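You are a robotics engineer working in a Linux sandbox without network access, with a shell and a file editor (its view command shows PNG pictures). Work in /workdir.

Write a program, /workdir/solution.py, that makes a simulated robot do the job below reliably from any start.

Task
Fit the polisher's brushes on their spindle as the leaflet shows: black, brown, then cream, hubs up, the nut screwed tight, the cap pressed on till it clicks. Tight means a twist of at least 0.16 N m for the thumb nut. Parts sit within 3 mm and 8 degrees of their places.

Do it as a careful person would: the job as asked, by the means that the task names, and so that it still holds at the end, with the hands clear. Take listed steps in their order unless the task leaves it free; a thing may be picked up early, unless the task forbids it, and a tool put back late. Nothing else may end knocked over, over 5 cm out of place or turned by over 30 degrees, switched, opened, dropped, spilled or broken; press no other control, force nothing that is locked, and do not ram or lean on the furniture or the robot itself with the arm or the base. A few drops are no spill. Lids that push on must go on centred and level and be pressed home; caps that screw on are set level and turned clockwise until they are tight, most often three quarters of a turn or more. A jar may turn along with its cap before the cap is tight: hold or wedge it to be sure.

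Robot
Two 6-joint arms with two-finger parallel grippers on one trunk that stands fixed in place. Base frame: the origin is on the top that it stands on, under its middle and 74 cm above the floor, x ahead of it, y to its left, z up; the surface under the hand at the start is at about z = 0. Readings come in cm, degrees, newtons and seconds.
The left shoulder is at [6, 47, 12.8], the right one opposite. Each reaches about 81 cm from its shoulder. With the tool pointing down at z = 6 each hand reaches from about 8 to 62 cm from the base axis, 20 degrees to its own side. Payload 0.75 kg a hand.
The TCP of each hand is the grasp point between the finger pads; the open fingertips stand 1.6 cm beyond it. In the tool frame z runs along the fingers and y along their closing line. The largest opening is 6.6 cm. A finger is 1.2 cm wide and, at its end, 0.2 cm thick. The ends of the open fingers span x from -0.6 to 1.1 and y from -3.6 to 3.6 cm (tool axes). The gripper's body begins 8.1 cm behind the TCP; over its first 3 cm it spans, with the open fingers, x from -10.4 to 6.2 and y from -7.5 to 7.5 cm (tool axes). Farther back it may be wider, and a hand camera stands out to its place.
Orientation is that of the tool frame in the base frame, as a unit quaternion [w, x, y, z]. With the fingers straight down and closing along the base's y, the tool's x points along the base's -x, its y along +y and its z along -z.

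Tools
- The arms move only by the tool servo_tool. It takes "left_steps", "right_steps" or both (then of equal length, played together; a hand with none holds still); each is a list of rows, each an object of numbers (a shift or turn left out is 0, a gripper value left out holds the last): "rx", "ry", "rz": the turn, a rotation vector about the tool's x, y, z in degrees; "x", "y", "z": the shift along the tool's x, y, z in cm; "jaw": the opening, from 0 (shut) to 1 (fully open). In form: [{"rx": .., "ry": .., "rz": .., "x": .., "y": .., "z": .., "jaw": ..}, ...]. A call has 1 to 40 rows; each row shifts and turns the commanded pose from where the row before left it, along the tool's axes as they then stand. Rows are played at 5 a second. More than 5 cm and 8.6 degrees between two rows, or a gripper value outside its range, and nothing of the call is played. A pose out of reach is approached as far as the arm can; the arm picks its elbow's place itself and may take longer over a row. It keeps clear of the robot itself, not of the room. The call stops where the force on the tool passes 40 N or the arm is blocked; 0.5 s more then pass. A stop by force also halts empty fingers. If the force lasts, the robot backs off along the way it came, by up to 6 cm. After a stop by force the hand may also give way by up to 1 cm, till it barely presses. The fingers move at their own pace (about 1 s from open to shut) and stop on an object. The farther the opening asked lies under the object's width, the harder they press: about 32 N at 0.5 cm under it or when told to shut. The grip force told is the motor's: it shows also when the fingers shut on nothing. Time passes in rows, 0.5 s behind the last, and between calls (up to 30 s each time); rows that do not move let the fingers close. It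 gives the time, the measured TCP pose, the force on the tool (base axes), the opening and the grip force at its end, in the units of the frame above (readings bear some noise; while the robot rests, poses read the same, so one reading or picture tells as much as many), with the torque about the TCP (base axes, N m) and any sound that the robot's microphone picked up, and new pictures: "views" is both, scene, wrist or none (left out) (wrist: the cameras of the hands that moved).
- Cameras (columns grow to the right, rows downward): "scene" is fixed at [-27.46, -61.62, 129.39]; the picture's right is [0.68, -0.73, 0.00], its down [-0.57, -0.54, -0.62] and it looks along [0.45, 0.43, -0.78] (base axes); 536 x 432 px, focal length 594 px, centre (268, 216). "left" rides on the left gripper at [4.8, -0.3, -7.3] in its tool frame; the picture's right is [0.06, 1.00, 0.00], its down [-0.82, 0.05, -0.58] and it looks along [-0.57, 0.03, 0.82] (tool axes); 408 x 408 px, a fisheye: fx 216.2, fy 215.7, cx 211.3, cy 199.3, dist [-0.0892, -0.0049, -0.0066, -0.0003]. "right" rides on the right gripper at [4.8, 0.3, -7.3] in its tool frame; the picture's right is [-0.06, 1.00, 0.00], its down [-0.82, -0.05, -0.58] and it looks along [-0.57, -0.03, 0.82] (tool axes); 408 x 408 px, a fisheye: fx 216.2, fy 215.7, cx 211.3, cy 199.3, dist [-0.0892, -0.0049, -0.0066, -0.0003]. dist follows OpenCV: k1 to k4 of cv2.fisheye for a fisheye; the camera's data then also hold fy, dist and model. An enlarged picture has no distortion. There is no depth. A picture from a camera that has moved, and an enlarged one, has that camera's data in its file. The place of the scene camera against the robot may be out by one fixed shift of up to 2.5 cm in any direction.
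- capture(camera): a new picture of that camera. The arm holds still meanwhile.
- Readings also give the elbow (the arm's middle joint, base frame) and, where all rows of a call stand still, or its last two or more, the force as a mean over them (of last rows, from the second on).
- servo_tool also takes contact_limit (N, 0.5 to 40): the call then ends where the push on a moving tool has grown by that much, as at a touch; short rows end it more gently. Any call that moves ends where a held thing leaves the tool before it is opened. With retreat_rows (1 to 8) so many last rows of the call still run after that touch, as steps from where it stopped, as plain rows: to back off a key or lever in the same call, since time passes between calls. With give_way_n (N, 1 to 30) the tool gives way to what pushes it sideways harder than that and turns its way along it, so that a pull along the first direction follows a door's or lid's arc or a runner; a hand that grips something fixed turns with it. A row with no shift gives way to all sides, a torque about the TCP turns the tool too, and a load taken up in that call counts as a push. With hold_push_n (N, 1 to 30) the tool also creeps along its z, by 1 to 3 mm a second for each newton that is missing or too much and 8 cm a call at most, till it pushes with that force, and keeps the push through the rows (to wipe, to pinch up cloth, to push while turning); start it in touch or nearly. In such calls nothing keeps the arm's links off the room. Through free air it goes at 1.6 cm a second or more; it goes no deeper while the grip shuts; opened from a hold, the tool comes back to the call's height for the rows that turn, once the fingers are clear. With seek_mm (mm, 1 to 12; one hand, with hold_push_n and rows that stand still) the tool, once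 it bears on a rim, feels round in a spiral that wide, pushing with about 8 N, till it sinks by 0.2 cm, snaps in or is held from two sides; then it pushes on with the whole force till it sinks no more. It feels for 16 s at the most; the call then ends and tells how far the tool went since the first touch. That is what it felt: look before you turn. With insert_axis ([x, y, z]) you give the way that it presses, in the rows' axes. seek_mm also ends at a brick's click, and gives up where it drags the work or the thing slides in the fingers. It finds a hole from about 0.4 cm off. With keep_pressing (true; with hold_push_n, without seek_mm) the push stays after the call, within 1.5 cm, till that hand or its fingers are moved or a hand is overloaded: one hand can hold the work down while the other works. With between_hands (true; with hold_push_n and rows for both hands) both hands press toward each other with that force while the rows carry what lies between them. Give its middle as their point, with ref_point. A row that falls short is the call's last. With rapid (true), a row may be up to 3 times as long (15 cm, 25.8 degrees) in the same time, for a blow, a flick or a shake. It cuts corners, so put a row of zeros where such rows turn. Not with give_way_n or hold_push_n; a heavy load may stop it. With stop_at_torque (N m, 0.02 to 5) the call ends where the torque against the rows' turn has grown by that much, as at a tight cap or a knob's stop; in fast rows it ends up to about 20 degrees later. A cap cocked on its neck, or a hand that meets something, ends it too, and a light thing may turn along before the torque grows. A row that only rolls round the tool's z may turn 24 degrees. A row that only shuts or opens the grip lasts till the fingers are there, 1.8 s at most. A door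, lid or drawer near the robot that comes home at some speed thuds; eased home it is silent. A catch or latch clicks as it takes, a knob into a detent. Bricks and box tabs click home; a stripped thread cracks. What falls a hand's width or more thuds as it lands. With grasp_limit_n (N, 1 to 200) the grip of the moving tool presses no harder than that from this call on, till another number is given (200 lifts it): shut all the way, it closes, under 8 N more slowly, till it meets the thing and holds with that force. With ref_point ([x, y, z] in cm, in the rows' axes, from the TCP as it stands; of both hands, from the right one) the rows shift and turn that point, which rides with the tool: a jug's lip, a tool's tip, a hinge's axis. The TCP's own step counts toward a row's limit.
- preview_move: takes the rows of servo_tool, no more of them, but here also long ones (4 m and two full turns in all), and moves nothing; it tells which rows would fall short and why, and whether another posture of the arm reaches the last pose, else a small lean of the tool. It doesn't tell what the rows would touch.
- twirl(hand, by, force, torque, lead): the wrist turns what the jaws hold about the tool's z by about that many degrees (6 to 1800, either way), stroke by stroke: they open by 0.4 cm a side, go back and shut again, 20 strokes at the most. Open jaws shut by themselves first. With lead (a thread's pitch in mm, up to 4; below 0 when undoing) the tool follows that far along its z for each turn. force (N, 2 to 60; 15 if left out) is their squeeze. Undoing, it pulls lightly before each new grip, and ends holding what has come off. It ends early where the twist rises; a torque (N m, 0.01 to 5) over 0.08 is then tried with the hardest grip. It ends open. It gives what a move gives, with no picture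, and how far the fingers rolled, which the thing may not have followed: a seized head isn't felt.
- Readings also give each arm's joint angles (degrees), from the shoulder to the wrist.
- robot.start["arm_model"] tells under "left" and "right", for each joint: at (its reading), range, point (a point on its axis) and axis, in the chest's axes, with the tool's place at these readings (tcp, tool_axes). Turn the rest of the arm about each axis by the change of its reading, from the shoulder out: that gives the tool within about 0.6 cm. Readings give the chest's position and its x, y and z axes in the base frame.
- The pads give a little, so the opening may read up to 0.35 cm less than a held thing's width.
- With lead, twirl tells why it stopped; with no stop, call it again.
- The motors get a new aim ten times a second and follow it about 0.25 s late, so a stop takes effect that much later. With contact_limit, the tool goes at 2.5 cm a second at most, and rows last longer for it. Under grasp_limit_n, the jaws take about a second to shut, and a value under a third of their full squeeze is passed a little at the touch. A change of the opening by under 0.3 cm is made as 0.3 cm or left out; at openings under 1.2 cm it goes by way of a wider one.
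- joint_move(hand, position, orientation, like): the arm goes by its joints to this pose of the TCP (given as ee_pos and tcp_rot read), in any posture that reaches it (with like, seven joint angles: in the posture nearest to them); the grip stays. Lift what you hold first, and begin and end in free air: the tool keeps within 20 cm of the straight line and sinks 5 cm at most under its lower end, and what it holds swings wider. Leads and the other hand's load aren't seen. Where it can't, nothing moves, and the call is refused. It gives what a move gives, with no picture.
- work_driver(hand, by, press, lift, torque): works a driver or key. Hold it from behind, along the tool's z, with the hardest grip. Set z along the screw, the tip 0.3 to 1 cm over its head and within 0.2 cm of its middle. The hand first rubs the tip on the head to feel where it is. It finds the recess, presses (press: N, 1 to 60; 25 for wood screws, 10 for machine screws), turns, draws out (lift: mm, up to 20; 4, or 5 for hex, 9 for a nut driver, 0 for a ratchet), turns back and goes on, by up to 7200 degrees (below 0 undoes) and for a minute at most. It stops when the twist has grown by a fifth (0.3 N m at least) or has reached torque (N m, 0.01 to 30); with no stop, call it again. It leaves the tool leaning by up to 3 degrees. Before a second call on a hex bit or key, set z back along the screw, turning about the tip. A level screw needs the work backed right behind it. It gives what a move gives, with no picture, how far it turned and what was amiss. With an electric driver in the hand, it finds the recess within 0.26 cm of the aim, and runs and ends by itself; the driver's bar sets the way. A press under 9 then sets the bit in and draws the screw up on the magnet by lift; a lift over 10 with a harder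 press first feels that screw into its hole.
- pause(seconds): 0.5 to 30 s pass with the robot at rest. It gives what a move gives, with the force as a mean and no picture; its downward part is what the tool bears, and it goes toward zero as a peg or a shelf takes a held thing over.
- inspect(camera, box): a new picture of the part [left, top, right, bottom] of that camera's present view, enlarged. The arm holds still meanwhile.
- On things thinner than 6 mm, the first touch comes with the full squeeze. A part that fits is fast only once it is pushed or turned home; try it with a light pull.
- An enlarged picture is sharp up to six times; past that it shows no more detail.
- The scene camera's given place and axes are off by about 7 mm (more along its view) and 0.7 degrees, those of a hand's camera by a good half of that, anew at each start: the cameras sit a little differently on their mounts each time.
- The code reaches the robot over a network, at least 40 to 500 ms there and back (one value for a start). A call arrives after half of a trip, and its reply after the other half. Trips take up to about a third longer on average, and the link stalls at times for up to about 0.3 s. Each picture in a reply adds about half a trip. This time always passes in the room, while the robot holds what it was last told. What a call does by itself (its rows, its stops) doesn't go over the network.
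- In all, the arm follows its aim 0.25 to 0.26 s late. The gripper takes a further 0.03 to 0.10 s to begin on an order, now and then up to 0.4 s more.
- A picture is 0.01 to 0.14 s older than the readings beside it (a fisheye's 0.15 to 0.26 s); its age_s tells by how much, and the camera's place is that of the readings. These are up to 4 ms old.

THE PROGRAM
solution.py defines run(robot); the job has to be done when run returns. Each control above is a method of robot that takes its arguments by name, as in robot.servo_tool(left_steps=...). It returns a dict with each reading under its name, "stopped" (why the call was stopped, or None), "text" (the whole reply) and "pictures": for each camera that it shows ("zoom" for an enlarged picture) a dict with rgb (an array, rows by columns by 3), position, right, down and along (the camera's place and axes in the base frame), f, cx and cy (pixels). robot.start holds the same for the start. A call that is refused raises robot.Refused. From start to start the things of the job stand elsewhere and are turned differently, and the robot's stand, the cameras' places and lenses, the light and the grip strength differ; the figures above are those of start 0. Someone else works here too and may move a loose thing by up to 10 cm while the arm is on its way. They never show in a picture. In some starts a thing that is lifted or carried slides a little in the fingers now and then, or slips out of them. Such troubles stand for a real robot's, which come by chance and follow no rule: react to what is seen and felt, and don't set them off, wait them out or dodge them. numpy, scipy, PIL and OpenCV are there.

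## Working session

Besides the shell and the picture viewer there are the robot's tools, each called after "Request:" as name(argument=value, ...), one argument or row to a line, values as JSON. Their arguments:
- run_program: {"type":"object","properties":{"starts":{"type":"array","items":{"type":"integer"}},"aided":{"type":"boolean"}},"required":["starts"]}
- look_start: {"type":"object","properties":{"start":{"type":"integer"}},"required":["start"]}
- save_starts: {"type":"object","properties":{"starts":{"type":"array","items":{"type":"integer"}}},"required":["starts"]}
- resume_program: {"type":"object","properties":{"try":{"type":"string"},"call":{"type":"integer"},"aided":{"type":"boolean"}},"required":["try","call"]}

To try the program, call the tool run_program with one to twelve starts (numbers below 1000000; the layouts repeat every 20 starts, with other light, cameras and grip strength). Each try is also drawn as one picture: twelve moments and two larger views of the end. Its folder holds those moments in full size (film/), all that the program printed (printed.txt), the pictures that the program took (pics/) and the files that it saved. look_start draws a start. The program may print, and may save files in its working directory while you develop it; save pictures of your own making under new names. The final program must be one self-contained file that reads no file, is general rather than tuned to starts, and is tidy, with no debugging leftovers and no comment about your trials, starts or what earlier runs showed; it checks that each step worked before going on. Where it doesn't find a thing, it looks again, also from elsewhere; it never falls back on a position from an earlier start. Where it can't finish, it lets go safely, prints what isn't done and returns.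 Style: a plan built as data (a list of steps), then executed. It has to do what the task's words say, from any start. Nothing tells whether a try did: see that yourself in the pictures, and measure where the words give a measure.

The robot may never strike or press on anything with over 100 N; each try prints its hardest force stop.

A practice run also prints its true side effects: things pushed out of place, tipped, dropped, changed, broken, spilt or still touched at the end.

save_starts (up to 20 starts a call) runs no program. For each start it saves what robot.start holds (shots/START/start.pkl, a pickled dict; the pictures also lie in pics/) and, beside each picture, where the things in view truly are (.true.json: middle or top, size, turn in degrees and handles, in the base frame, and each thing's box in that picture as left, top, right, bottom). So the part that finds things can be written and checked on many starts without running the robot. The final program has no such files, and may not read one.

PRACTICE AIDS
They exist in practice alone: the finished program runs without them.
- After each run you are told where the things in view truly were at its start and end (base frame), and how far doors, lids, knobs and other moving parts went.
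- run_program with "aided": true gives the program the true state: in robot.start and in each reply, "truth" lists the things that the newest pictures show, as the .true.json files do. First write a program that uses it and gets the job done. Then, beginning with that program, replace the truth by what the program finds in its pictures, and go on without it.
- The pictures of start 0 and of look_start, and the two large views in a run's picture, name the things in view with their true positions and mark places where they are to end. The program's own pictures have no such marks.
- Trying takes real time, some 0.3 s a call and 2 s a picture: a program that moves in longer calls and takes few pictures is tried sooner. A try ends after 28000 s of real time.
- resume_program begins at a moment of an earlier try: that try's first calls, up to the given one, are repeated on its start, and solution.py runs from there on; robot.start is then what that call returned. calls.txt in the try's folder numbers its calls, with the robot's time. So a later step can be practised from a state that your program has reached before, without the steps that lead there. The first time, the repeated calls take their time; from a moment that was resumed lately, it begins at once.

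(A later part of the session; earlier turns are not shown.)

```bash
cd /workdir; cat src/e_job.py
```

```text
# ---------------------------------------------------------------- the job

# Where a hand looks at the table: bearing, reach and height, then the tool's swing, lean and sideways tilt.
SURVEY = ((20, 32, 31, 25, -5, 0), (-10, 42, 30, -30, 5, 12), (-35, 24, 31, 10, -10, -12), (-45, 40, 30, 35, 0, 0),
          (-60, 38, 30, -10, 15, -15), (-80, 28, 33, -35, -5, 10), (-85, 38, 30, 30, -8, 0))
SECOND_SURVEY = ((35, 26, 33, -20, -10, 0), (0, 30, 33, 20, 0, 0), (-20, 44, 31, 20, 10, 0), (-30, 32, 33, -25, -5, 0),
                 (-55, 28, 33, 25, -10, 0), (-65, 44, 31, -25, 0, 0), (-100, 26, 33, 15, -10, 0))
FITTING_LEANS = (30, 25, 35, 20)
CARRYING_LEANS = (20, 30, 10, 40, 0, 50, -10, -20, -30)
# Where a part is tried on the tip, along and across the arm.
SEARCH = 0.15 * np.array([(0, 0), (0, 0), (1, 0), (-1, 0), (0, 1), (0, -1), (2, 0), (-2, 0), (1, 1), (-1, -1),
                          (1, -1), (-1, 1), (3, 0), (-3, 0)])
TWISTS = (0, 3, -3, 7, -7, 11, -11, 15, -15, 20, -20, 25, -25, 30)
RESTS = {BEARING: 18.5, NUT: 19.9, CAP: 20.9}      # where the round parts come to rest before they are driven home
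NUT_SEAT = 19.0
CLEAR = 0.3                                        # from this quality on, a fit is believed
TIGHT = 0.28                                       # N m beyond the joints' friction: well over what is asked


class Job:
    def __init__(self, robot):
        self.robot = robot
        self.arms = [Arm(robot, side) for side in SHOULDER]
        self.main = None
        self.bench = Bench()
        self.views, self.sightings, self.groups = [], [], []
        self.carrier = self.load = None     # the arm that has a part in its fingers, and that part
        self.held = None                    # the part's pose in the tool's axes
        self.on_trial = None                # the part that may be on the spindle, but hasn't been seen in its place
        self.yaw = 0.0                      # the turn that it is to have on the spindle
        self.blocked = []                   # the tool's poses that the hand did not get to
        self.offsets = itertools.cycle((0, 14, -14, 7, -7))     # so that a second look is from elsewhere

    # ---- finding things

    def use(self, arm):
        """Clears the way for this arm."""
        for other in self.arms:
            if other is not arm:
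                other.park()
        arm.rise()

    def tour(self, arm, stations):
        self.use(arm)
        arm.open()
        outward, views = np.sign(SHOULDER[arm.side][1]), []
        for angle, reach, height, swing, lean, tilt in stations:
            pose = arm.facing(arm.place_at(angle, reach, height), outward * swing, lean) @ turn(0, math.radians(outward * tilt))
            arm.travel(arm.nearest(pose))
            views.append(arm.look())
        return views

    def survey(self):
        """Finds the parts and the spindle, and from these sightings the errors of both arms."""
        bench = self.bench
        for stations in (SURVEY, SECOND_SURVEY):
            for arm in self.arms:
                self.views += self.tour(arm, stations)
                arm.clear = finger_mask([view for view in self.views if view.arm is arm])
            for tolerance, kinds in ((9.0, [k for k in KINDS if STACK.count(k) < 2]), (3.0, KINDS), (1.2, KINDS)):
                bench.bare[:] = False
                self.sightings = [sighting for view in self.views for sighting in bench.sight(view)]
                self.groups = [group for kind in kinds
                               for group in agreeing(self.sightings, kind, max(STACK.count(kind), 1), tolerance)]
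                calibrate(self.arms, self.views, self.groups)
            if len(self.groups) > len(STACK):
                break
        plates = agreeing(self.sightings, PLATE, 1, 1.2)
        if not plates:
            raise Trouble('the spindle was not found')
        place, members = plates[0]
        turns = np.array([heading_of(fit_standing(sighting.view, PLATE, place)) for sighting in members])
        middle = turns[abs(wrap(turns[:, None] - turns, 180)).sum(1).argmin()]
        bench.spindle = shift(place) @ turn(2, math.radians(middle + np.median(wrap(turns - middle, 180))))
        self.main = min(self.arms, key=lambda arm: distance(SHOULDER[arm.side], place))

    def locate_tip(self):
        """Measures the spindle's tip from where the hand will work on it."""
        arm, bench = self.main, self.bench
        self.use(arm)
        arm.open()
        views = []
        for swing in next(self.offsets) + np.array([-45, -20, 0, 20, 45]):
            arm.travel(arm.facing(apply(bench.spindle, (TIP.height + 3.0) * UP), swing, 30))
            views.append(arm.close_up(apply(bench.spindle, (TIP.height - 1.5) * UP), 3.0))
        for reach in (1.5, 0.3):
            fits = [(view, *fit_tip(view, bench.spindle[:3, 3], reach)) for view in views]
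            sightings = [Sighting(view, TIP, view.ray(tip)) for view, tip, quality in fits if quality > CLEAR]
            groups = agreeing(sightings, TIP, 1, 0.8)
            if not groups or len(groups[0][1]) < 3:
                raise Trouble("the spindle's tip was not seen clearly")
            bench.spindle[:3, 3] = calibrate(self.arms, self.views + views, self.groups + groups)[-1]
        bench.take_stock(self.sightings)
        bench.map_walls()

    def circle_round(self, place):
        """Takes a hand's camera round a place, and yields its arm at each stop."""
        offset = next(self.offsets)
        for arm in sorted(self.arms, key=lambda arm: distance(SHOULDER[arm.side], place) - 12 * (arm is self.main)):
            self.use(arm)
            arm.open()
            poses = list(self.bench.viewpoints(arm, place, offset))
            for pose in poses:
                arm.travel(pose)
                yield arm
            if len(poses) > 1:
                return

    def examine(self, place, reach, parts):
        """Looks closely whether one of these parts lies within reach of a place, and how."""
        views = [arm.close_up(place + UP, 8.0) for arm in self.circle_round(place)]
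        if len(views) < 2:
            return
        pose, quality, part = max(((*fit_fallen(views, part.kind, place, reach), part) for part in parts), key=lambda result: result[1])
        if pose[2, 2] < 0 and part.kind not in ONE_WAY_UP:
            pose = flipped(part.kind, pose)
        if quality > CLEAR * (1.15 if part.kind in BRUSHES else 1.55) and distance(pose[:3, 3], self.bench.spindle[:3, 3]) > 1.0:
            part.pose, part.found = shift(pose[:3, 3]) if tilt_of(pose) < LEVEL / 2 else pose, True

    def hiding_places(self):
        """Where missing parts may be: round where they were, elsewhere on the table, or on top of something."""
        bench, views = self.bench, []
        for part in bench.missing():
            if part.pose is not None and not part.found:
                views += [bench.scan(arm.look()) for arm in self.circle_round(part.place)]
                yield from bench.strangers(views)
        for stations in (SURVEY, SECOND_SURVEY):
            for arm in sorted(self.arms, key=lambda arm: arm is not self.main):
                views += [bench.scan(view) for view in self.tour(arm, stations)]
                yield from bench.strangers(views)
            yield from bench.perches()

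    def search(self):
        tried = []
        for place, reach, parts in self.hiding_places() if self.bench.missing() else ():
            parts = [part for part in parts if not part.found]
            if parts and all(np.linalg.norm(place - other) > 1.5 for other in tried):
                tried.append(place)
                self.examine(place, reach, parts)
            if not self.bench.missing():
                return

    def find(self, kind):
        """The loose parts of this kind, first the one that lies nearest to the spindle."""
        self.search()
        parts = [part for part in self.bench.others() if part.kind is kind]
        if not parts:
            raise Trouble(f'the {kind.name} was not found')
        return sorted(parts, key=lambda part: distance(part.place, self.bench.spindle[:3, 3]))

    # ---- taking parts up and putting them down

    def choose(self, arm, part, grips, margins=MARGINS):
        """The best grasp among these grips that isn't like one that has failed; None if there is none."""
        grips = [(tool, pose) for tool, pose in grips if not any(
            distance(tool[:3, 3], other[:3, 3]) < 2 and np.linalg.norm(angle_between(tool, other)) < 15 for other in self.blocked)]
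        grasps = self.bench.grasps(arm, part.kind, grips, self.bench.others(part), self.bench.stack, margins)
        return next((grasp for grasp in itertools.islice(grasps, 12) if arm.allows(grasp.way)), None)

    def pick(self, arm, part, grasp):
        kind, (near, back) = part.kind, approach(grasp.pose, grasp.away)
        self.use(arm)
        arm.open(opening_for(kind, grasp.held))
        arm.come_down_to(back)
        self.bench.scan(arm.look())
        if tilt_of(grasp.part) < LEVEL:
            view = arm.close_up(apply(grasp.part, (kind.height - 0.5) * UP), kind.grip / 2 + 1.6)
        else:
            view = arm.close_up(apply(grasp.part, kind.height / 2 * UP), kind.radius + 1.6)
        pose, quality = fit_close(view, kind, grasp.part)
        if not part.found or quality < 1.3 * CLEAR:
            part.found = False
            raise Trouble(f'the {kind.name} is not where it was')
        goal = shift(pose[:3, 3] - grasp.part[:3, 3]) @ grasp.pose
        part.pose, part.found = pose, False
        self.blocked.append(goal)
        try:
            arm.move(approach(goal, grasp.away)[0])
            arm.settle(shift(grasp.away) @ goal, 0.15, 3)
            if arm.settle(goal, 0.2, 2) > 0.45:
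                raise Trouble(f'the fingers did not get down round the {kind.name}')
            self.blocked.pop()
            self.take(arm, part, pose)
        except Trouble:
            arm.open(opening_for(kind, grasp.held))
            raise
        finally:
            arm.move(near, 1.0)
            arm.move(back)
        if by_faces(self.held):
            arm.shut(30)
            arm.cruise = CRUISE + kind.radius
        self.check_hold()

    def take(self, arm, part, pose):
        """Shuts the fingers on a part; on its faces only lightly, as it has yet to swing in line with them."""
        faces = by_faces(inv(arm.pose()) @ pose)
        arm.shut(8 if faces else 15 if part.kind is CAP else 30)
        self.carrier, self.load, self.held = arm, part, gripped(part.kind, inv(arm.pose()) @ pose)
        if not faces:
            self.check_hold()

    def holding(self):
        return self.carrier.holds(width_of(self.load.kind, self.held))

    def check_hold(self):
        if not self.holding():
            raise Trouble(f'the {self.load.kind.name} is not in the fingers')

    def held_pose(self):
        return self.carrier.pose() @ self.held

    def measure_held(self):
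        """Looks how the part lies in the fingers. Tells whether it was seen clearly."""
        arm, kind = self.carrier, self.load.kind
        self.check_hold()
        view = arm.close_up(apply(self.held_pose(), (kind.height - 0.4) * UP), kind.grip / 2 + 1.0)
        pose, quality = fit_held(view, kind, self.held_pose(), arm.pose()[:3, 1])
        if quality > 1.3 * CLEAR:
            self.held = inv(arm.pose()) @ pose
        return quality > 1.3 * CLEAR

    def release(self):
        self.carrier.open(opening_for(self.load.kind, self.held))
        self.carrier.cruise = CRUISE
        self.carrier = self.load = None

    def put_down(self, spot, grasp):
        """Sets the held part on the table, as nearly upright as the gripper can lean."""
        arm, part, goal = self.carrier, self.load, shift(0.5 * UP) @ grasp.pose
        arm.come_down_to(approach(grasp.pose, grasp.away)[1])
        if not by_faces(self.held) and self.measure_held():
            goal = resting(part.kind, self.held, spot, heading_of(grasp.pose, 1) - 90)
        arm.move(shift(2.5 * UP) @ goal)
        arm.settle(shift(0.8 * UP) @ goal, 0.2, 2)
        arm.move(goal, 0.5, free=False)
        self.check_hold()
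        part.pose, part.found = shift(spot), tilt_of(self.held_pose()) < LEVEL
        self.release()
        for pose in approach(goal, grasp.away):
            arm.move(pose)

    def spots_for(self, arm, part, held):
        """Where this arm can put a part down, and how: within the main hand's reach if that can be done."""
        bench, kind, others = self.bench, part.kind, self.bench.others(part)
        for taker in (self.main, arm):
            for spot in bench.free_spots(kind, others, (arm, taker))[:40]:
                if any(bench.grasps(taker, kind, grips_on(taker, kind, shift(spot), FITTING_LEANS[:1]), others, STACK, (1.2,))):
                    tools = [resting(kind, held, spot, bearing(arm.side, spot) + swing) for swing in SWINGS]
                    release = self.choose(arm, part, [(tool, tool @ held) for tool in tools], MARGINS[:2])
                    if release:
                        yield spot, release

    def free_hand(self):
        """After a mishap, lets go of what a hand still holds: on the spindle if it is there, else on the table."""
        arm, part = self.carrier, self.load
        if arm is None:
            return
        if self.threaded():
            return self.let_go()
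        if self.holding():
            for spot, release in self.spots_for(arm, part, self.held):
                return self.put_down(spot, release)
            raise Trouble(f'there is no room to put the {part.kind.name} down')
        part.pose = self.held_pose()
        if distance(part.place, self.bench.spindle[:3, 3]) < 4 and part.pose[2, 3] > TIP.height - 1:
            self.on_trial = part
        self.release()

    def relocate(self, part):
        """Moves a part to where the main hand can take it, or at least out of the stack's way, and rights it if need be."""
        def awkwardness(choice):
            arm, grasp = choice
            return tilt_of(resting(part.kind, grasp.held, 0 * UP, 0) @ grasp.held) - 10 * (arm is self.main)

        choices = [(arm, self.choose(arm, part, grips_on(arm, part.kind, part.pose, CARRYING_LEANS))) for arm in self.arms]
        for arm, grasp in sorted((choice for choice in choices if choice[1]), key=awkwardness):
            for spot, release in self.spots_for(arm, part, grasp.held):
                self.pick(arm, part, grasp)
                return self.put_down(spot, release)
        part.found = False
        raise Trouble(f'no hand can get at the {part.kind.name}')

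    def arrange(self):
        """Moves aside the parts that the growing stack would hem in."""
        bench = self.bench
        for index, kind in list(enumerate(STACK))[2:]:
            parts = self.find(kind)
            part = parts[min(STACK[:index].count(kind), len(parts) - 1)]
            others = [other for other in bench.others(part) if other.kind in STACK[index:]]
            grips = grips_on(self.main, kind, part.pose, FITTING_LEANS)
            if (distance(part.place, bench.spindle[:3, 3]) < 14 + kind.radius
                    and not any(bench.grasps(self.main, kind, grips, others, STACK[:index], MARGINS[1:2]))):
                self.relocate(part)

    # ---- the spindle

    def on_spindle(self, height, twist=0.0, offset=(0.0, 0.0)):
        """The tool's pose that has the held part's foot at this height on the spindle."""
        place = self.bench.spindle[:3, 3]
        outward = turn(2, math.radians(bearing(self.main.side, place)))
        return shift(place + apply(outward, (*offset, height))) @ turn(2, math.radians(self.yaw + twist)) @ inv(self.held)

    def held_height(self):
        return self.held_pose()[2, 3]

    def threaded(self):
        """Whether the held part has the spindle in its bore."""
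        pose = self.held_pose()
        return distance(pose[:3, 3], self.bench.spindle[:3, 3]) < 0.5 and pose[2, 3] < TIP.height - 0.35 and pose[2, 2] > 0.97

    def sink(self, height, twist=0.0, offset=(0.0, 0.0), force=6.0, wiggle=0.0):
        """Lowers the held part step by step, pushing up to force where it stops. Tells whether it got to that height."""
        push = 0.0
        while push <= force:
            before, wiggle = self.held_height(), -wiggle
            if before < height:
                return True
            self.main.move(self.on_spindle(before - 0.35, twist + wiggle * (push > 0), offset), 0.5, free=False, push=push)
            push = push + 3.0 if self.held_height() > before - 0.12 else max(push - 3.0, 0.0)
        return False

    def aim(self):
        """Measures the held part and chooses its turn on the spindle, with the hand leaning away from its shoulder."""
        if not self.measure_held() or not -5 < slant_of(self.held) < 54:
            raise Trouble(f'the {self.load.kind.name} lies askew in the fingers')
        self.yaw = bearing(self.main.side, self.bench.spindle[:3, 3]) - heading_of(inv(self.held), 2)
        if self.load.kind.hexagon:
            self.yaw += wrap(heading_of(self.bench.spindle) - self.yaw, 60)

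    def enter(self):
        """Gets the held part over the spindle's tip."""
        arm = self.main
        for offset in SEARCH:
            self.aim()
            arm.settle(self.on_spindle(TIP.height + 0.35, 0.0, offset), 0.07, 6)
            if self.sink(TIP.height - 0.3, 0.0, offset) and self.sink(TIP.height - 0.7, force=15.0, wiggle=4.0):
                if self.measure_held() and self.threaded():
                    return
            arm.move(self.on_spindle(TIP.height + 0.8, 0.0, offset), 0.5, free=False)
        raise Trouble(f'the {self.load.kind.name} does not go over the tip')

    def key(self):
        """Gets the held part's bore onto the shaft's six-sided length, and lowers it as far as the hand can follow."""
        arm, kind, seat = self.main, self.load.kind, seat_of(self.bench.stack)
        arm.move(self.on_spindle(HEXAGON_TOP + 0.4), 1.0, free=False)
        for twist in TWISTS:
            if self.sink(HEXAGON_TOP - 0.55, twist):
                lean = math.degrees(math.acos(-self.on_spindle(seat)[2, 2]))
                lowest = TIP.height - np.interp(lean, (20, 30), (8.3, 10.3)) - kind.level
                if self.held_height() > max(seat, lowest) + 0.4:
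                    arm.move(self.on_spindle(max(seat, lowest) + 0.15, twist), 1.0, free=False)
                return
        raise Trouble(f'the {kind.name} does not go onto the six-sided shaft')

    def let_go(self):
        arm = self.main
        arm.relax()
        self.release()
        arm.move(arm.pose() @ shift(-5.0 * UP))

    def hover(self, swing=0.0):
        """Brings the main hand, open, to just above the spindle."""
        arm = self.main
        self.use(arm)
        arm.open()
        arm.come_down_to(arm.facing(apply(self.bench.spindle, (TIP.height + 3.0) * UP), swing + next(self.offsets), 25))

    def height_on_spindle(self, kind, rest):
        """How high the foot of such a part is on the spindle, by the main hand's camera; None if there is none."""
        place = self.bench.spindle[:3, 3]
        for low, high in ((rest - 0.8, rest + 0.8), (HEXAGON_TOP - 1.0, TIP.height)):
            view = self.main.close_up(place + ((low + high) / 2 + kind.height - 0.5) * UP, kind.grip / 2 + (high - low + 1.5) / 2)
            height, quality = fit_height(view, kind, place, low, high)
            if quality > CLEAR:
                return height
        return None

    def fetch(self, part):
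        """Brings a part from the table to above the spindle's tip."""
        arm, kind = self.main, part.kind
        for _ in range(6):
            upright = part.found and tilt_of(part.pose) < LEVEL
            grasp = upright and self.choose(arm, part, grips_on(arm, kind, part.pose, FITTING_LEANS), MARGINS[:2])
            if grasp:
                self.pick(arm, part, grasp)
                above = apply(self.bench.spindle, (TIP.height + 2.0 + kind.level) * UP)
                return arm.come_down_to(arm.facing(above, 0, slant_of(self.held)))
            if part.found:
                self.relocate(part)
            self.search()
        raise Trouble(f'the {kind.name} cannot be brought within reach')

    def retake(self, part, height):
        """Takes a part again that has stuck on the spindle."""
        arm, place = self.main, apply(self.bench.spindle, height * UP)
        grasp = arm.facing(place + part.kind.level * UP, 0, FITTING_LEANS[0])
        if height + part.kind.level < TIP.height - 10:
            raise Trouble(f'the {part.kind.name} is stuck too low on the spindle')
        arm.open(opening_for(part.kind))
        arm.move(grasp @ shift(-4.0 * UP))
        arm.settle(grasp, 0.15, 3)
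        self.take(arm, part, shift(place))
        self.aim()

    def fit(self, kind):
        """Takes the next part as far as its place on the spindle, from wherever it is now."""
        arm, bench = self.main, self.bench
        rest, height = RESTS.get(kind, seat_of(bench.stack)), None
        highest = TIP.height - 0.6 if kind is BEARING else rest + 0.45
        if self.on_trial and self.on_trial.kind is kind:
            self.hover()
            height = self.height_on_spindle(kind, rest)
        if height is None or height > highest:
            if height is None:
                self.on_trial = None
                self.fetch(self.find(kind)[0])
                self.on_trial = self.load
            else:
                self.retake(self.on_trial, height)
            if not self.threaded():
                self.enter()
            if kind.hexagon:
                self.key()
            else:
                self.sink(rest + 0.05, force=12.0 if kind is BEARING else 6.0, wiggle=4.0)
            self.let_go()
            height = self.height_on_spindle(kind, rest)
        if height is None or height > highest:
            raise Trouble(f'the {kind.name} is not in its place')
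        bench.loose.remove(self.on_trial)
        bench.stack.append(kind)
        self.on_trial = None

    def press(self, height, opening, swing, most, done=lambda: False):
        """Presses with the fingertips on the top of the stack, ever harder, till done says so or with the most force."""
        def fingertips(level):
            return arm.facing(apply(self.bench.spindle, level * UP), swing, 20, FINGERTIP)

        arm = self.main
        arm.move(fingertips(TIP.height + 2.5))
        arm.open(opening)
        arm.settle(fingertips(max(TIP.height, height) + 0.8), 0.08)
        arm.settle(fingertips(height + 0.4), 0.08, 3)
        arm.move(fingertips(height), free=False)
        force, level = 8, apply(arm.pose(), FINGERTIP)[2]
        try:
            while force <= most and not done():
                arm.steer(arm.solve(fingertips(level))[None], free=False, push=force)
                before, level = level, apply(arm.pose(), FINGERTIP)[2]
                force += 4 * (level > before - 0.25)
        except Stopped:
            pass
        arm.move(fingertips(TIP.height + 2.5), 1.0, free=False)
        arm.open()
        arm.move(arm.pose() @ shift(-2.0 * UP))

    def seat_bearing(self):
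        seat, height = seat_of(self.bench.stack[:-1]), TIP.height
        self.hover()
        for swing, most, tolerance in ((0, 32, 0.05), (45, 36, 0.1), (-45, 40, 0.2), (0, 44, 0.25)):
            height = self.height_on_spindle(BEARING, min(height, RESTS[BEARING]))
            if height is None:
                raise Trouble('the bearing was not seen on the spindle')
            self.press(height + BEARING.height, 1.5, swing, most)
            if (self.height_on_spindle(BEARING, seat) or TIP.height) < seat + tolerance:
                return
        raise Trouble('the bearing does not go home')

    def turn_nut(self, frictions):
        """Turns the nut one stroke on, the hand swinging round the spindle. Tells whether it has got tight."""
        arm, place, swings = self.main, apply(self.bench.spindle, 20.05 * UP), np.linspace(56, -56, 15)
        arm.settle(arm.facing(place, swings[0], 20), 0.1, 3)
        arm.shut(40)
        if not arm.holds(NUT.grip):
            raise Trouble('the nut is not in the fingers')
        try:
            arm.steer(arm.solve(arm.facing(place, swings[1:], 20)), free=False, stop_at_torque=0.2)
        except Stopped:
            pass
        swing, tight = wrap(heading_of(arm.pose(), 2) - bearing(arm.side, place), 360), False
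        if swing < -45:
            frictions.append(arm.read('torque')[2])
        for step in range(1, 8) if swing >= -45 else ():
            arm.move(arm.facing(place, swing - 3 * step, 20), free=False)
            tight = arm.read('torque')[2] > np.median(frictions) + TIGHT
            if tight:
                break
        arm.relax()
        arm.open(opening_for(NUT))
        arm.steer(arm.solve(arm.facing(place, np.r_[swing, swings[swings > swing][::-1]], 20)))
        return tight

    def tighten(self):
        arm, frictions = self.main, [0.15]
        self.hover(40)
        arm.open(opening_for(NUT))
        arm.move(arm.facing(apply(self.bench.spindle, (TIP.height + 1.2) * UP), 56, 20))
        if not any(self.turn_nut(frictions) for _ in range(32)):
            raise Trouble('the nut does not get tight')
        arm.move(arm.pose() @ shift(-5.0 * UP))
        if (self.height_on_spindle(NUT, NUT_SEAT) or TIP.height) > NUT_SEAT + 0.25:
            raise Trouble('the nut is not down on the bearing')

    def click_cap(self):
        def clicked():
            return any('snap' in sound for sound in self.main.sounds[heard:])

        self.hover()
        height, heard = self.height_on_spindle(CAP, RESTS[CAP]), len(self.main.sounds)
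        if height is None:
            raise Trouble('the cap was not seen on the spindle')
        self.press(height + CAP.height, 0.0, 0, 44, clicked)
        if not clicked():
            raise Trouble('the cap did not click')

    def withdraw(self):
        for arm in self.arms:
            arm.open()
            arm.park()

    def attempt(self, step, *arguments, tries=8):
        """Does a step, after a mishap anew. Tells whether it got done."""
        for _ in range(tries):
            try:
                self.free_hand()
                step(self, *arguments)
                return True
            except (Trouble, self.robot.Refused) as trouble:
                print(f'Mishap: {trouble}.')
        return False


PLAN = [
    ('survey the table', Job.survey),
    ("locate the spindle's tip", Job.locate_tip),
    ('move aside what lies too near the spindle', Job.arrange),
    ('fit the lower flange', Job.fit, FLANGE),
    ('fit the black brush', Job.fit, BLACK),
    ('fit the lower spacer', Job.fit, SPACER),
    ('fit the brown brush', Job.fit, BROWN),
    ('fit the upper spacer', Job.fit, SPACER),
    ('fit the cream brush', Job.fit, CREAM),
    ('fit the upper flange', Job.fit, FLANGE),
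    ('fit the bearing', Job.fit, BEARING),
    ('press the bearing home', Job.seat_bearing),
    ('set the thumb nut on', Job.fit, NUT),
    ('screw the thumb nut tight', Job.tighten),
    ('set the cap on', Job.fit, CAP),
    ('press the cap till it clicks', Job.click_cap),
]


def run(robot):
    job = Job(robot)
    for index, (_, *step) in enumerate(PLAN):
        if not job.attempt(*step):
            print('Not done: ' + '; '.join(name for name, *_ in PLAN[index:]) + '.')
            break
    else:
        print('All steps are done.')
    job.attempt(Job.withdraw)
```

```bash
cd /workdir; cat src/a_geometry.py; cat src/c_arm.py
```

```text
import contextlib
import functools
import itertools
import math
from collections import namedtuple

import cv2
import numpy as np
from numpy.linalg import inv
from scipy import ndimage
from scipy.optimize import least_squares
from scipy.spatial.transform import Rotation

# ---------------------------------------------------------------- geometry
# Lengths are in cm, poses are 4 x 4 matrices, and most functions take stacks of them.

SHOULDER = {'left': np.array([6.0, 47.0, 12.8]), 'right': np.array([6.0, -47.0, 12.8])}
UPPER_ARM = np.array([5.955, 0.0, 30.0])
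FOREARM = 30.0
HAND = 19.97
JOINT_AXES = (2, 1, 1, 2, 1, 2)
JOINT_LOW = np.radians([-170, -98, 26, -110, 14, -165])
JOINT_HIGH = np.radians([170, 66, 160, 110, 121, 165])
STIFFNESS = np.array([73.0, 245.0, 280.0, 30.0, 100.0, 9.0])    # N m per radian
UP = np.array([0.0, 0.0, 1.0])


def turn(axis, angle):
    """The pose turned by angle (radians) about the x, y or z axis (0, 1, 2)."""
    pose = np.zeros(np.shape(angle) + (4, 4))
    i, j = (axis + 1) % 3, (axis + 2) % 3
    pose[..., axis, axis] = pose[..., 3, 3] = 1
    pose[..., i, i] = pose[..., j, j] = np.cos(angle)
    pose[..., j, i] = np.sin(angle)
    pose[..., i, j] = -np.sin(angle)
    return pose


def shift(vector):
    pose = np.tile(np.eye(4), np.shape(vector)[:-1] + (1, 1))
    pose[..., :3, 3] = vector
    return pose


def pose_from(position, rotation):
    pose = shift(position)
    pose[..., :3, :3] = rotation.as_matrix()
    return pose


def apply(pose, points):
    """Points given in the pose's axes, in the outer axes."""
    return np.asarray(points) @ pose[:3, :3].T + pose[:3, 3]


def angle_between(a, b):
    """The turn from pose a to pose b, as a rotation vector in degrees in a's axes."""
    return Rotation.from_matrix(a[:3, :3].T @ b[:3, :3]).as_rotvec(degrees=True)


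def tool_pose(position, heading, lean, point=(0.0, 0.0, 0.0)):
    """Fingers down but leaning toward heading (degrees), with that point of the tool at position."""
    return (shift(position) @ turn(2, np.radians(heading)) @ turn(1, np.radians(180 - np.asarray(lean)))
            @ shift(-np.asarray(point)))


def line(start, end, step=3.0, degrees=6.0):
    """Poses along the straight way from start (left out) to end."""
    way, swing = end[:3, 3] - start[:3, 3], angle_between(start, end)
    count = max(1, math.ceil(max(np.linalg.norm(way) / step, np.linalg.norm(swing) / degrees)))
    share = np.arange(1, count + 1)[:, None] / count
    return shift(share * way) @ start @ pose_from(0 * share * way, Rotation.from_rotvec(share * swing, degrees=True))


def bearing(side, position):
    way = np.asarray(position)[:2] - SHOULDER[side][:2]
    return math.degrees(math.atan2(way[1], way[0]))


def heading_of(pose, axis=0):
    return math.degrees(math.atan2(pose[1, axis], pose[0, axis]))


def tilt_of(pose):
    return math.degrees(math.acos(np.clip(pose[2, 2], -1, 1)))


def slant_of(held):
    """The tool's lean at which a part that has this pose in its axes would be upright."""
    return math.degrees(math.atan2(-held[0, 2], -held[2, 2]))


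def wrap(angle, period):
    return (angle + period / 2) % period - period / 2


def distance(a, b):
    """The level distance between two places."""
    return math.hypot(a[0] - b[0], a[1] - b[1])


def chain(side, joints):
    """The poses of the six joints and, last, of the tool."""
    links = (SHOULDER[side], 0 * UP, UPPER_ARM, FOREARM * UP, 0 * UP, 0 * UP)
    poses = [np.eye(4)]
    for k, (link, axis) in enumerate(zip(links, JOINT_AXES)):
        poses.append(poses[-1] @ shift(link) @ turn(axis, joints[..., k]))
    return poses[1:] + [poses[-1] @ shift(HAND * UP)]


def forward(side, joints):
    return chain(side, joints)[-1]


def inverse(side, pose):
    """The joint angles for a tool pose; out of reach, those of the stretched arm."""
    wrist = pose[..., :3, 3] - HAND * pose[..., :3, 2] - SHOULDER[side]
    upper, kink = np.linalg.norm(UPPER_ARM), math.atan2(UPPER_ARM[0], UPPER_ARM[2])
    bend = np.arccos(np.clip(((wrist ** 2).sum(-1) - upper ** 2 - FOREARM ** 2) / (2 * upper * FOREARM), -1, 1))
    waist = np.arctan2(wrist[..., 1], wrist[..., 0])
    shoulder = (np.arctan2(np.hypot(wrist[..., 0], wrist[..., 1]), wrist[..., 2]) - kink
                - np.arctan2(FOREARM * np.sin(bend), upper + FOREARM * np.cos(bend)))
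    rest = turn(1, -shoulder - bend - kink) @ turn(2, -waist) @ pose
    return np.stack([waist, shoulder, bend + kink, np.arctan2(rest[..., 1, 2], rest[..., 0, 2]),
                     np.arccos(np.clip(rest[..., 2, 2], -1, 1)), np.arctan2(rest[..., 2, 1], -rest[..., 2, 0])], -1)


def jacobian(side, joints, point):
    """How a point of the tool moves with each joint, in cm per radian (3 x 6)."""
    poses = chain(side, joints)
    place = apply(poses[-1], point)
    return np.array([np.cross(pose[:3, axis], place - pose[:3, 3]) for pose, axis in zip(poses, JOINT_AXES)]).T




# ---------------------------------------------------------------- an arm

GRIP = np.array([0.1, 0.0, 1.0])            # the point between the pads that takes a part
FINGERTIP = np.array([0.85, 0.0, 1.6])      # the fingertips' edge that is lowest when the tool leans
CAMERA = np.array([4.8, 0.0, -7.3])
OPEN = 6.6
CRUISE = 31.0                               # at this height the hand and its load pass over everything
# How far the readings may be out: the joints (degrees), the arm's base and the camera (cm), the camera's axes (degrees).
ERROR_SPREAD = np.array([0.8, 0.4, 0.4, 2.5, 1.5, 2.5, 0.5, 0.3, 0.2, 0.3, 0.3, 0.5, 0.4, 0.4, 0.4])
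JOINT_STEP = np.radians([3.5, 3.5, 4, 7, 7, 7])
JOINT_STILL = np.radians([0.06, 0.06, 0.1, 0.2, 0.15, 0.5])


class Trouble(Exception):
    """Something didn't go as it should."""


class Stopped(Trouble):
    """A move ended before its goal."""


def joint_line(start, end):
    count = max(1, math.ceil(np.max(abs(end - start) / JOINT_STEP)))
    return start + np.arange(1, count + 1)[:, None] / count * (end - start)


def rows_along(poses):
    """The rows that lead from the first of these poses through the others."""
    return [dict(zip(('x', 'y', 'z', 'rx', 'ry', 'rz'), map(float, [*(inv(a) @ b)[:3, 3], *angle_between(a, b)])))
            for a, b in zip(poses, poses[1:])]


class Arm:
    """Moves one hand by its true pose: the readings' errors and the joints' friction are allowed for."""

    def __init__(self, robot, side):
        self.robot, self.side, self.reply = robot, side, robot.start
        self.errors = np.zeros(len(ERROR_SPREAD))
        # How far each joint's aim has to lead it when it goes down and when it goes up, and which it did last.
        self.slack = np.radians([[-0.2, -0.8, -0.4, -0.4, -0.3, -0.3], [0.2, 0.2, 0.4, 0.4, 0.2, 0.3]])
        self.rising = np.zeros(6, int)
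        self.wide = self.tag(View(robot.start['pictures'][side]))
        self.clear = None
        self.cruise = CRUISE
        self.sounds = []
        self.take_over()

    def read(self, name):
        return np.array(self.reply[f'{self.side}_{name}'])

    def reading(self):
        return pose_from(self.read('ee_pos'), Rotation.from_quat(np.roll(self.read('tcp_rot'), -1)))

    def joints(self):
        return inverse(self.side, self.reading())

    def true_pose(self, joints):
        return shift(self.errors[6:9]) @ forward(self.side, joints + np.radians(self.errors[:6]))

    def pose(self):
        return self.true_pose(self.joints())

    def solve(self, poses):
        """The joint readings at which the tool truly has these poses."""
        return inverse(self.side, shift(-self.errors[6:9]) @ poses) - np.radians(self.errors[:6])

    def camera_pose(self, joints, mount):
        error = pose_from(CAMERA + self.errors[9:12], Rotation.from_rotvec(self.errors[12:], degrees=True))
        return self.true_pose(joints) @ error @ shift(-CAMERA) @ mount

    def tag(self, view):
        """Notes how the arm stood for this view, and gives it its camera's true pose."""
        view.arm, view.joints, view.mount = self, self.joints(), inv(self.reading()) @ view.pose
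        view.pose = self.camera_pose(view.joints, view.mount)
        return view

    def look(self):
        return self.tag(View(self.robot.capture(camera=self.side)['pictures'][self.side]))

    def close_up(self, point, radius):
        """An enlarged view of what lies within radius of a point."""
        self.wide.pose = self.camera_pose(self.joints(), self.wide.mount)
        size = self.wide.image.shape[0]
        half = np.clip(self.wide.focal[0] * radius / np.linalg.norm(point - self.wide.pose[:3, 3]), 34, 150)
        middle = np.clip(self.wide.project(point), half + 1, size - half - 1)
        box = [int(edge) for edge in (*(middle - half), *(middle + half))]
        return self.tag(View(self.robot.inspect(camera=self.side, box=box)['pictures']['zoom']))

    def take_over(self):
        """Makes the pose where the arm stands its aim, whatever that was before."""
        self.aim = self.reading()
        with contextlib.suppress(self.robot.Refused):
            self.reply = self.robot.joint_move(hand=self.side, position=self.read('ee_pos').tolist(),
                                               orientation=self.read('tcp_rot').tolist(),
                                               like=self.read('joint angles').tolist())

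    def play(self, rows, **options):
        for first in range(0, len(rows), 40):
            self.reply = self.robot.servo_tool(**{f'{self.side}_steps': rows[first:first + 40]}, **options)
            self.sounds.append(str(self.reply.get('heard')))
            stopped = self.reply['stopped'] or ('a pose is out of reach' if 'out of reach' in self.reply['text'] else '')
            if 'force' in stopped or 'torque' in stopped:
                self.aim = self.reading()
            elif stopped:
                self.take_over()
            if stopped:
                raise Stopped(stopped)

    def relax(self):
        """Takes the strain off the arm by aiming where it stands."""
        aim, self.aim = self.aim, self.reading()
        self.play(rows_along([aim, *line(aim, self.aim)]))

    def steer(self, path, free=True, push=0.0, **options):
        """Goes through these joint angles. free: in the air, where a miss shows the friction. push: N downward."""
        last, aims = self.joints(), [self.aim]
        for joints in path:
            moving = abs(joints - last) > JOINT_STILL
            self.rising, last = np.where(moving, joints > last, self.rising), np.where(moving, joints, last)
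            lead = self.slack[self.rising, range(6)] - push * jacobian(self.side, joints, GRIP)[2] / 100 / STIFFNESS
            aims.extend(line(aims[-1], forward(self.side, joints + lead), 4.5, 8.0))
        self.aim = aims[-1]
        self.play(rows_along(aims) + [{'x': 0.0}], **options)
        if free:
            self.slack[self.rising, range(6)] += np.clip(0.5 * (path[-1] - self.joints()), -0.005, 0.005)

    def move(self, pose, step=2.0, **options):
        self.steer(self.solve(line(self.pose(), pose, step)), **options)

    def travel(self, pose):
        self.steer(joint_line(self.joints(), self.solve(pose)))

    def settle(self, pose, tolerance=0.1, tries=5):
        """Moves to a pose and corrects till the grip point is there. Gives what is left of the miss."""
        for _ in range(tries):
            self.move(pose, 1.0)
            miss = np.linalg.norm(apply(pose, GRIP) - apply(self.pose(), GRIP))
            if miss < tolerance:
                break
        return miss

    def overhead(self, pose):
        """The poses from this one up to cruising height: drawn in where the arm is too short, and not leaning back."""
        grip, shares = apply(pose, GRIP), np.linspace(0, 1, 9)[1:]
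        outward = shift(grip) @ turn(2, math.radians(bearing(self.side, grip)))
        local = inv(outward) @ pose
        back = max(math.atan2(-local[0, 2], -local[2, 2]), 0.0)
        poses = shift(shares[:, None] * max(self.cruise - grip[2], 0.0) * UP) @ outward @ turn(1, -shares * back) @ local
        wrists = poses[:, :3, 3] - HAND * poses[:, :3, 2] - SHOULDER[self.side]
        out = np.hypot(wrists[:, 0], wrists[:, 1])
        excess = np.maximum(out - np.sqrt(58.0 ** 2 - wrists[:, 2] ** 2), 0)
        return shift(-wrists * (1, 1, 0) * (excess / out)[:, None]) @ poses

    def rise(self):
        if apply(self.pose(), GRIP)[2] < self.cruise - 1.5:
            self.steer(self.solve(self.overhead(self.pose())))

    def come_down_to(self, pose):
        """Goes over everything to above this pose, and down to it."""
        self.rise()
        poses = self.overhead(pose)
        self.steer(np.vstack([joint_line(self.joints(), self.solve(poses[-1])), self.solve(poses[-2::-1]), self.solve(pose)]))

    def place_at(self, angle, reach, height):
        """A place by its bearing from the shoulder (degrees, outward positive), its reach and its height."""
        angle = math.radians(angle) * np.sign(SHOULDER[self.side][1])
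        return np.array([*(SHOULDER[self.side][:2] + reach * np.array([math.cos(angle), math.sin(angle)])), height])

    def facing(self, place, swing, lean, point=GRIP):
        """The tool at a place, leaning away from the shoulder but swung round by that many degrees."""
        return tool_pose(place, bearing(self.side, place) + swing, lean, point)

    def park(self):
        place = self.place_at(20, 28, CRUISE + 2)
        if np.linalg.norm(apply(self.pose(), GRIP) - place) > 2:
            self.come_down_to(self.facing(place, 0, 10))

    def nearest(self, pose):
        """This pose, or one like it that keeps within the joints' ranges."""
        return self.true_pose(np.clip(self.solve(pose), JOINT_LOW + 0.03, JOINT_HIGH - 0.03))

    def reaches(self, poses):
        joints = self.solve(poses)
        return np.all((JOINT_LOW < joints) & (joints < JOINT_HIGH)) and np.abs(np.diff(joints, axis=0)).max() < 0.8

    def allows(self, poses):
        """Whether the robot finds these poses clear of itself."""
        joints = self.solve(poses)
        path = np.vstack([np.linspace(self.joints(), joints[0], 12)[1:], joints[1:]])
        rows = rows_along([self.aim, *forward(self.side, path)])
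        return 'every row is in reach' in self.robot.preview_move(**{f'{self.side}_steps': rows})['text']

    def open(self, width=OPEN):
        self.play([{'jaw': min(width / OPEN, 1.0)}])

    def shut(self, force):
        self.play([{'jaw': 0.0}, {'x': 0.0}], grasp_limit_n=force)

    def holds(self, width):
        return -0.45 < self.read('gripper_width') - width < 0.2 and self.read('gripper_force') > 3
```

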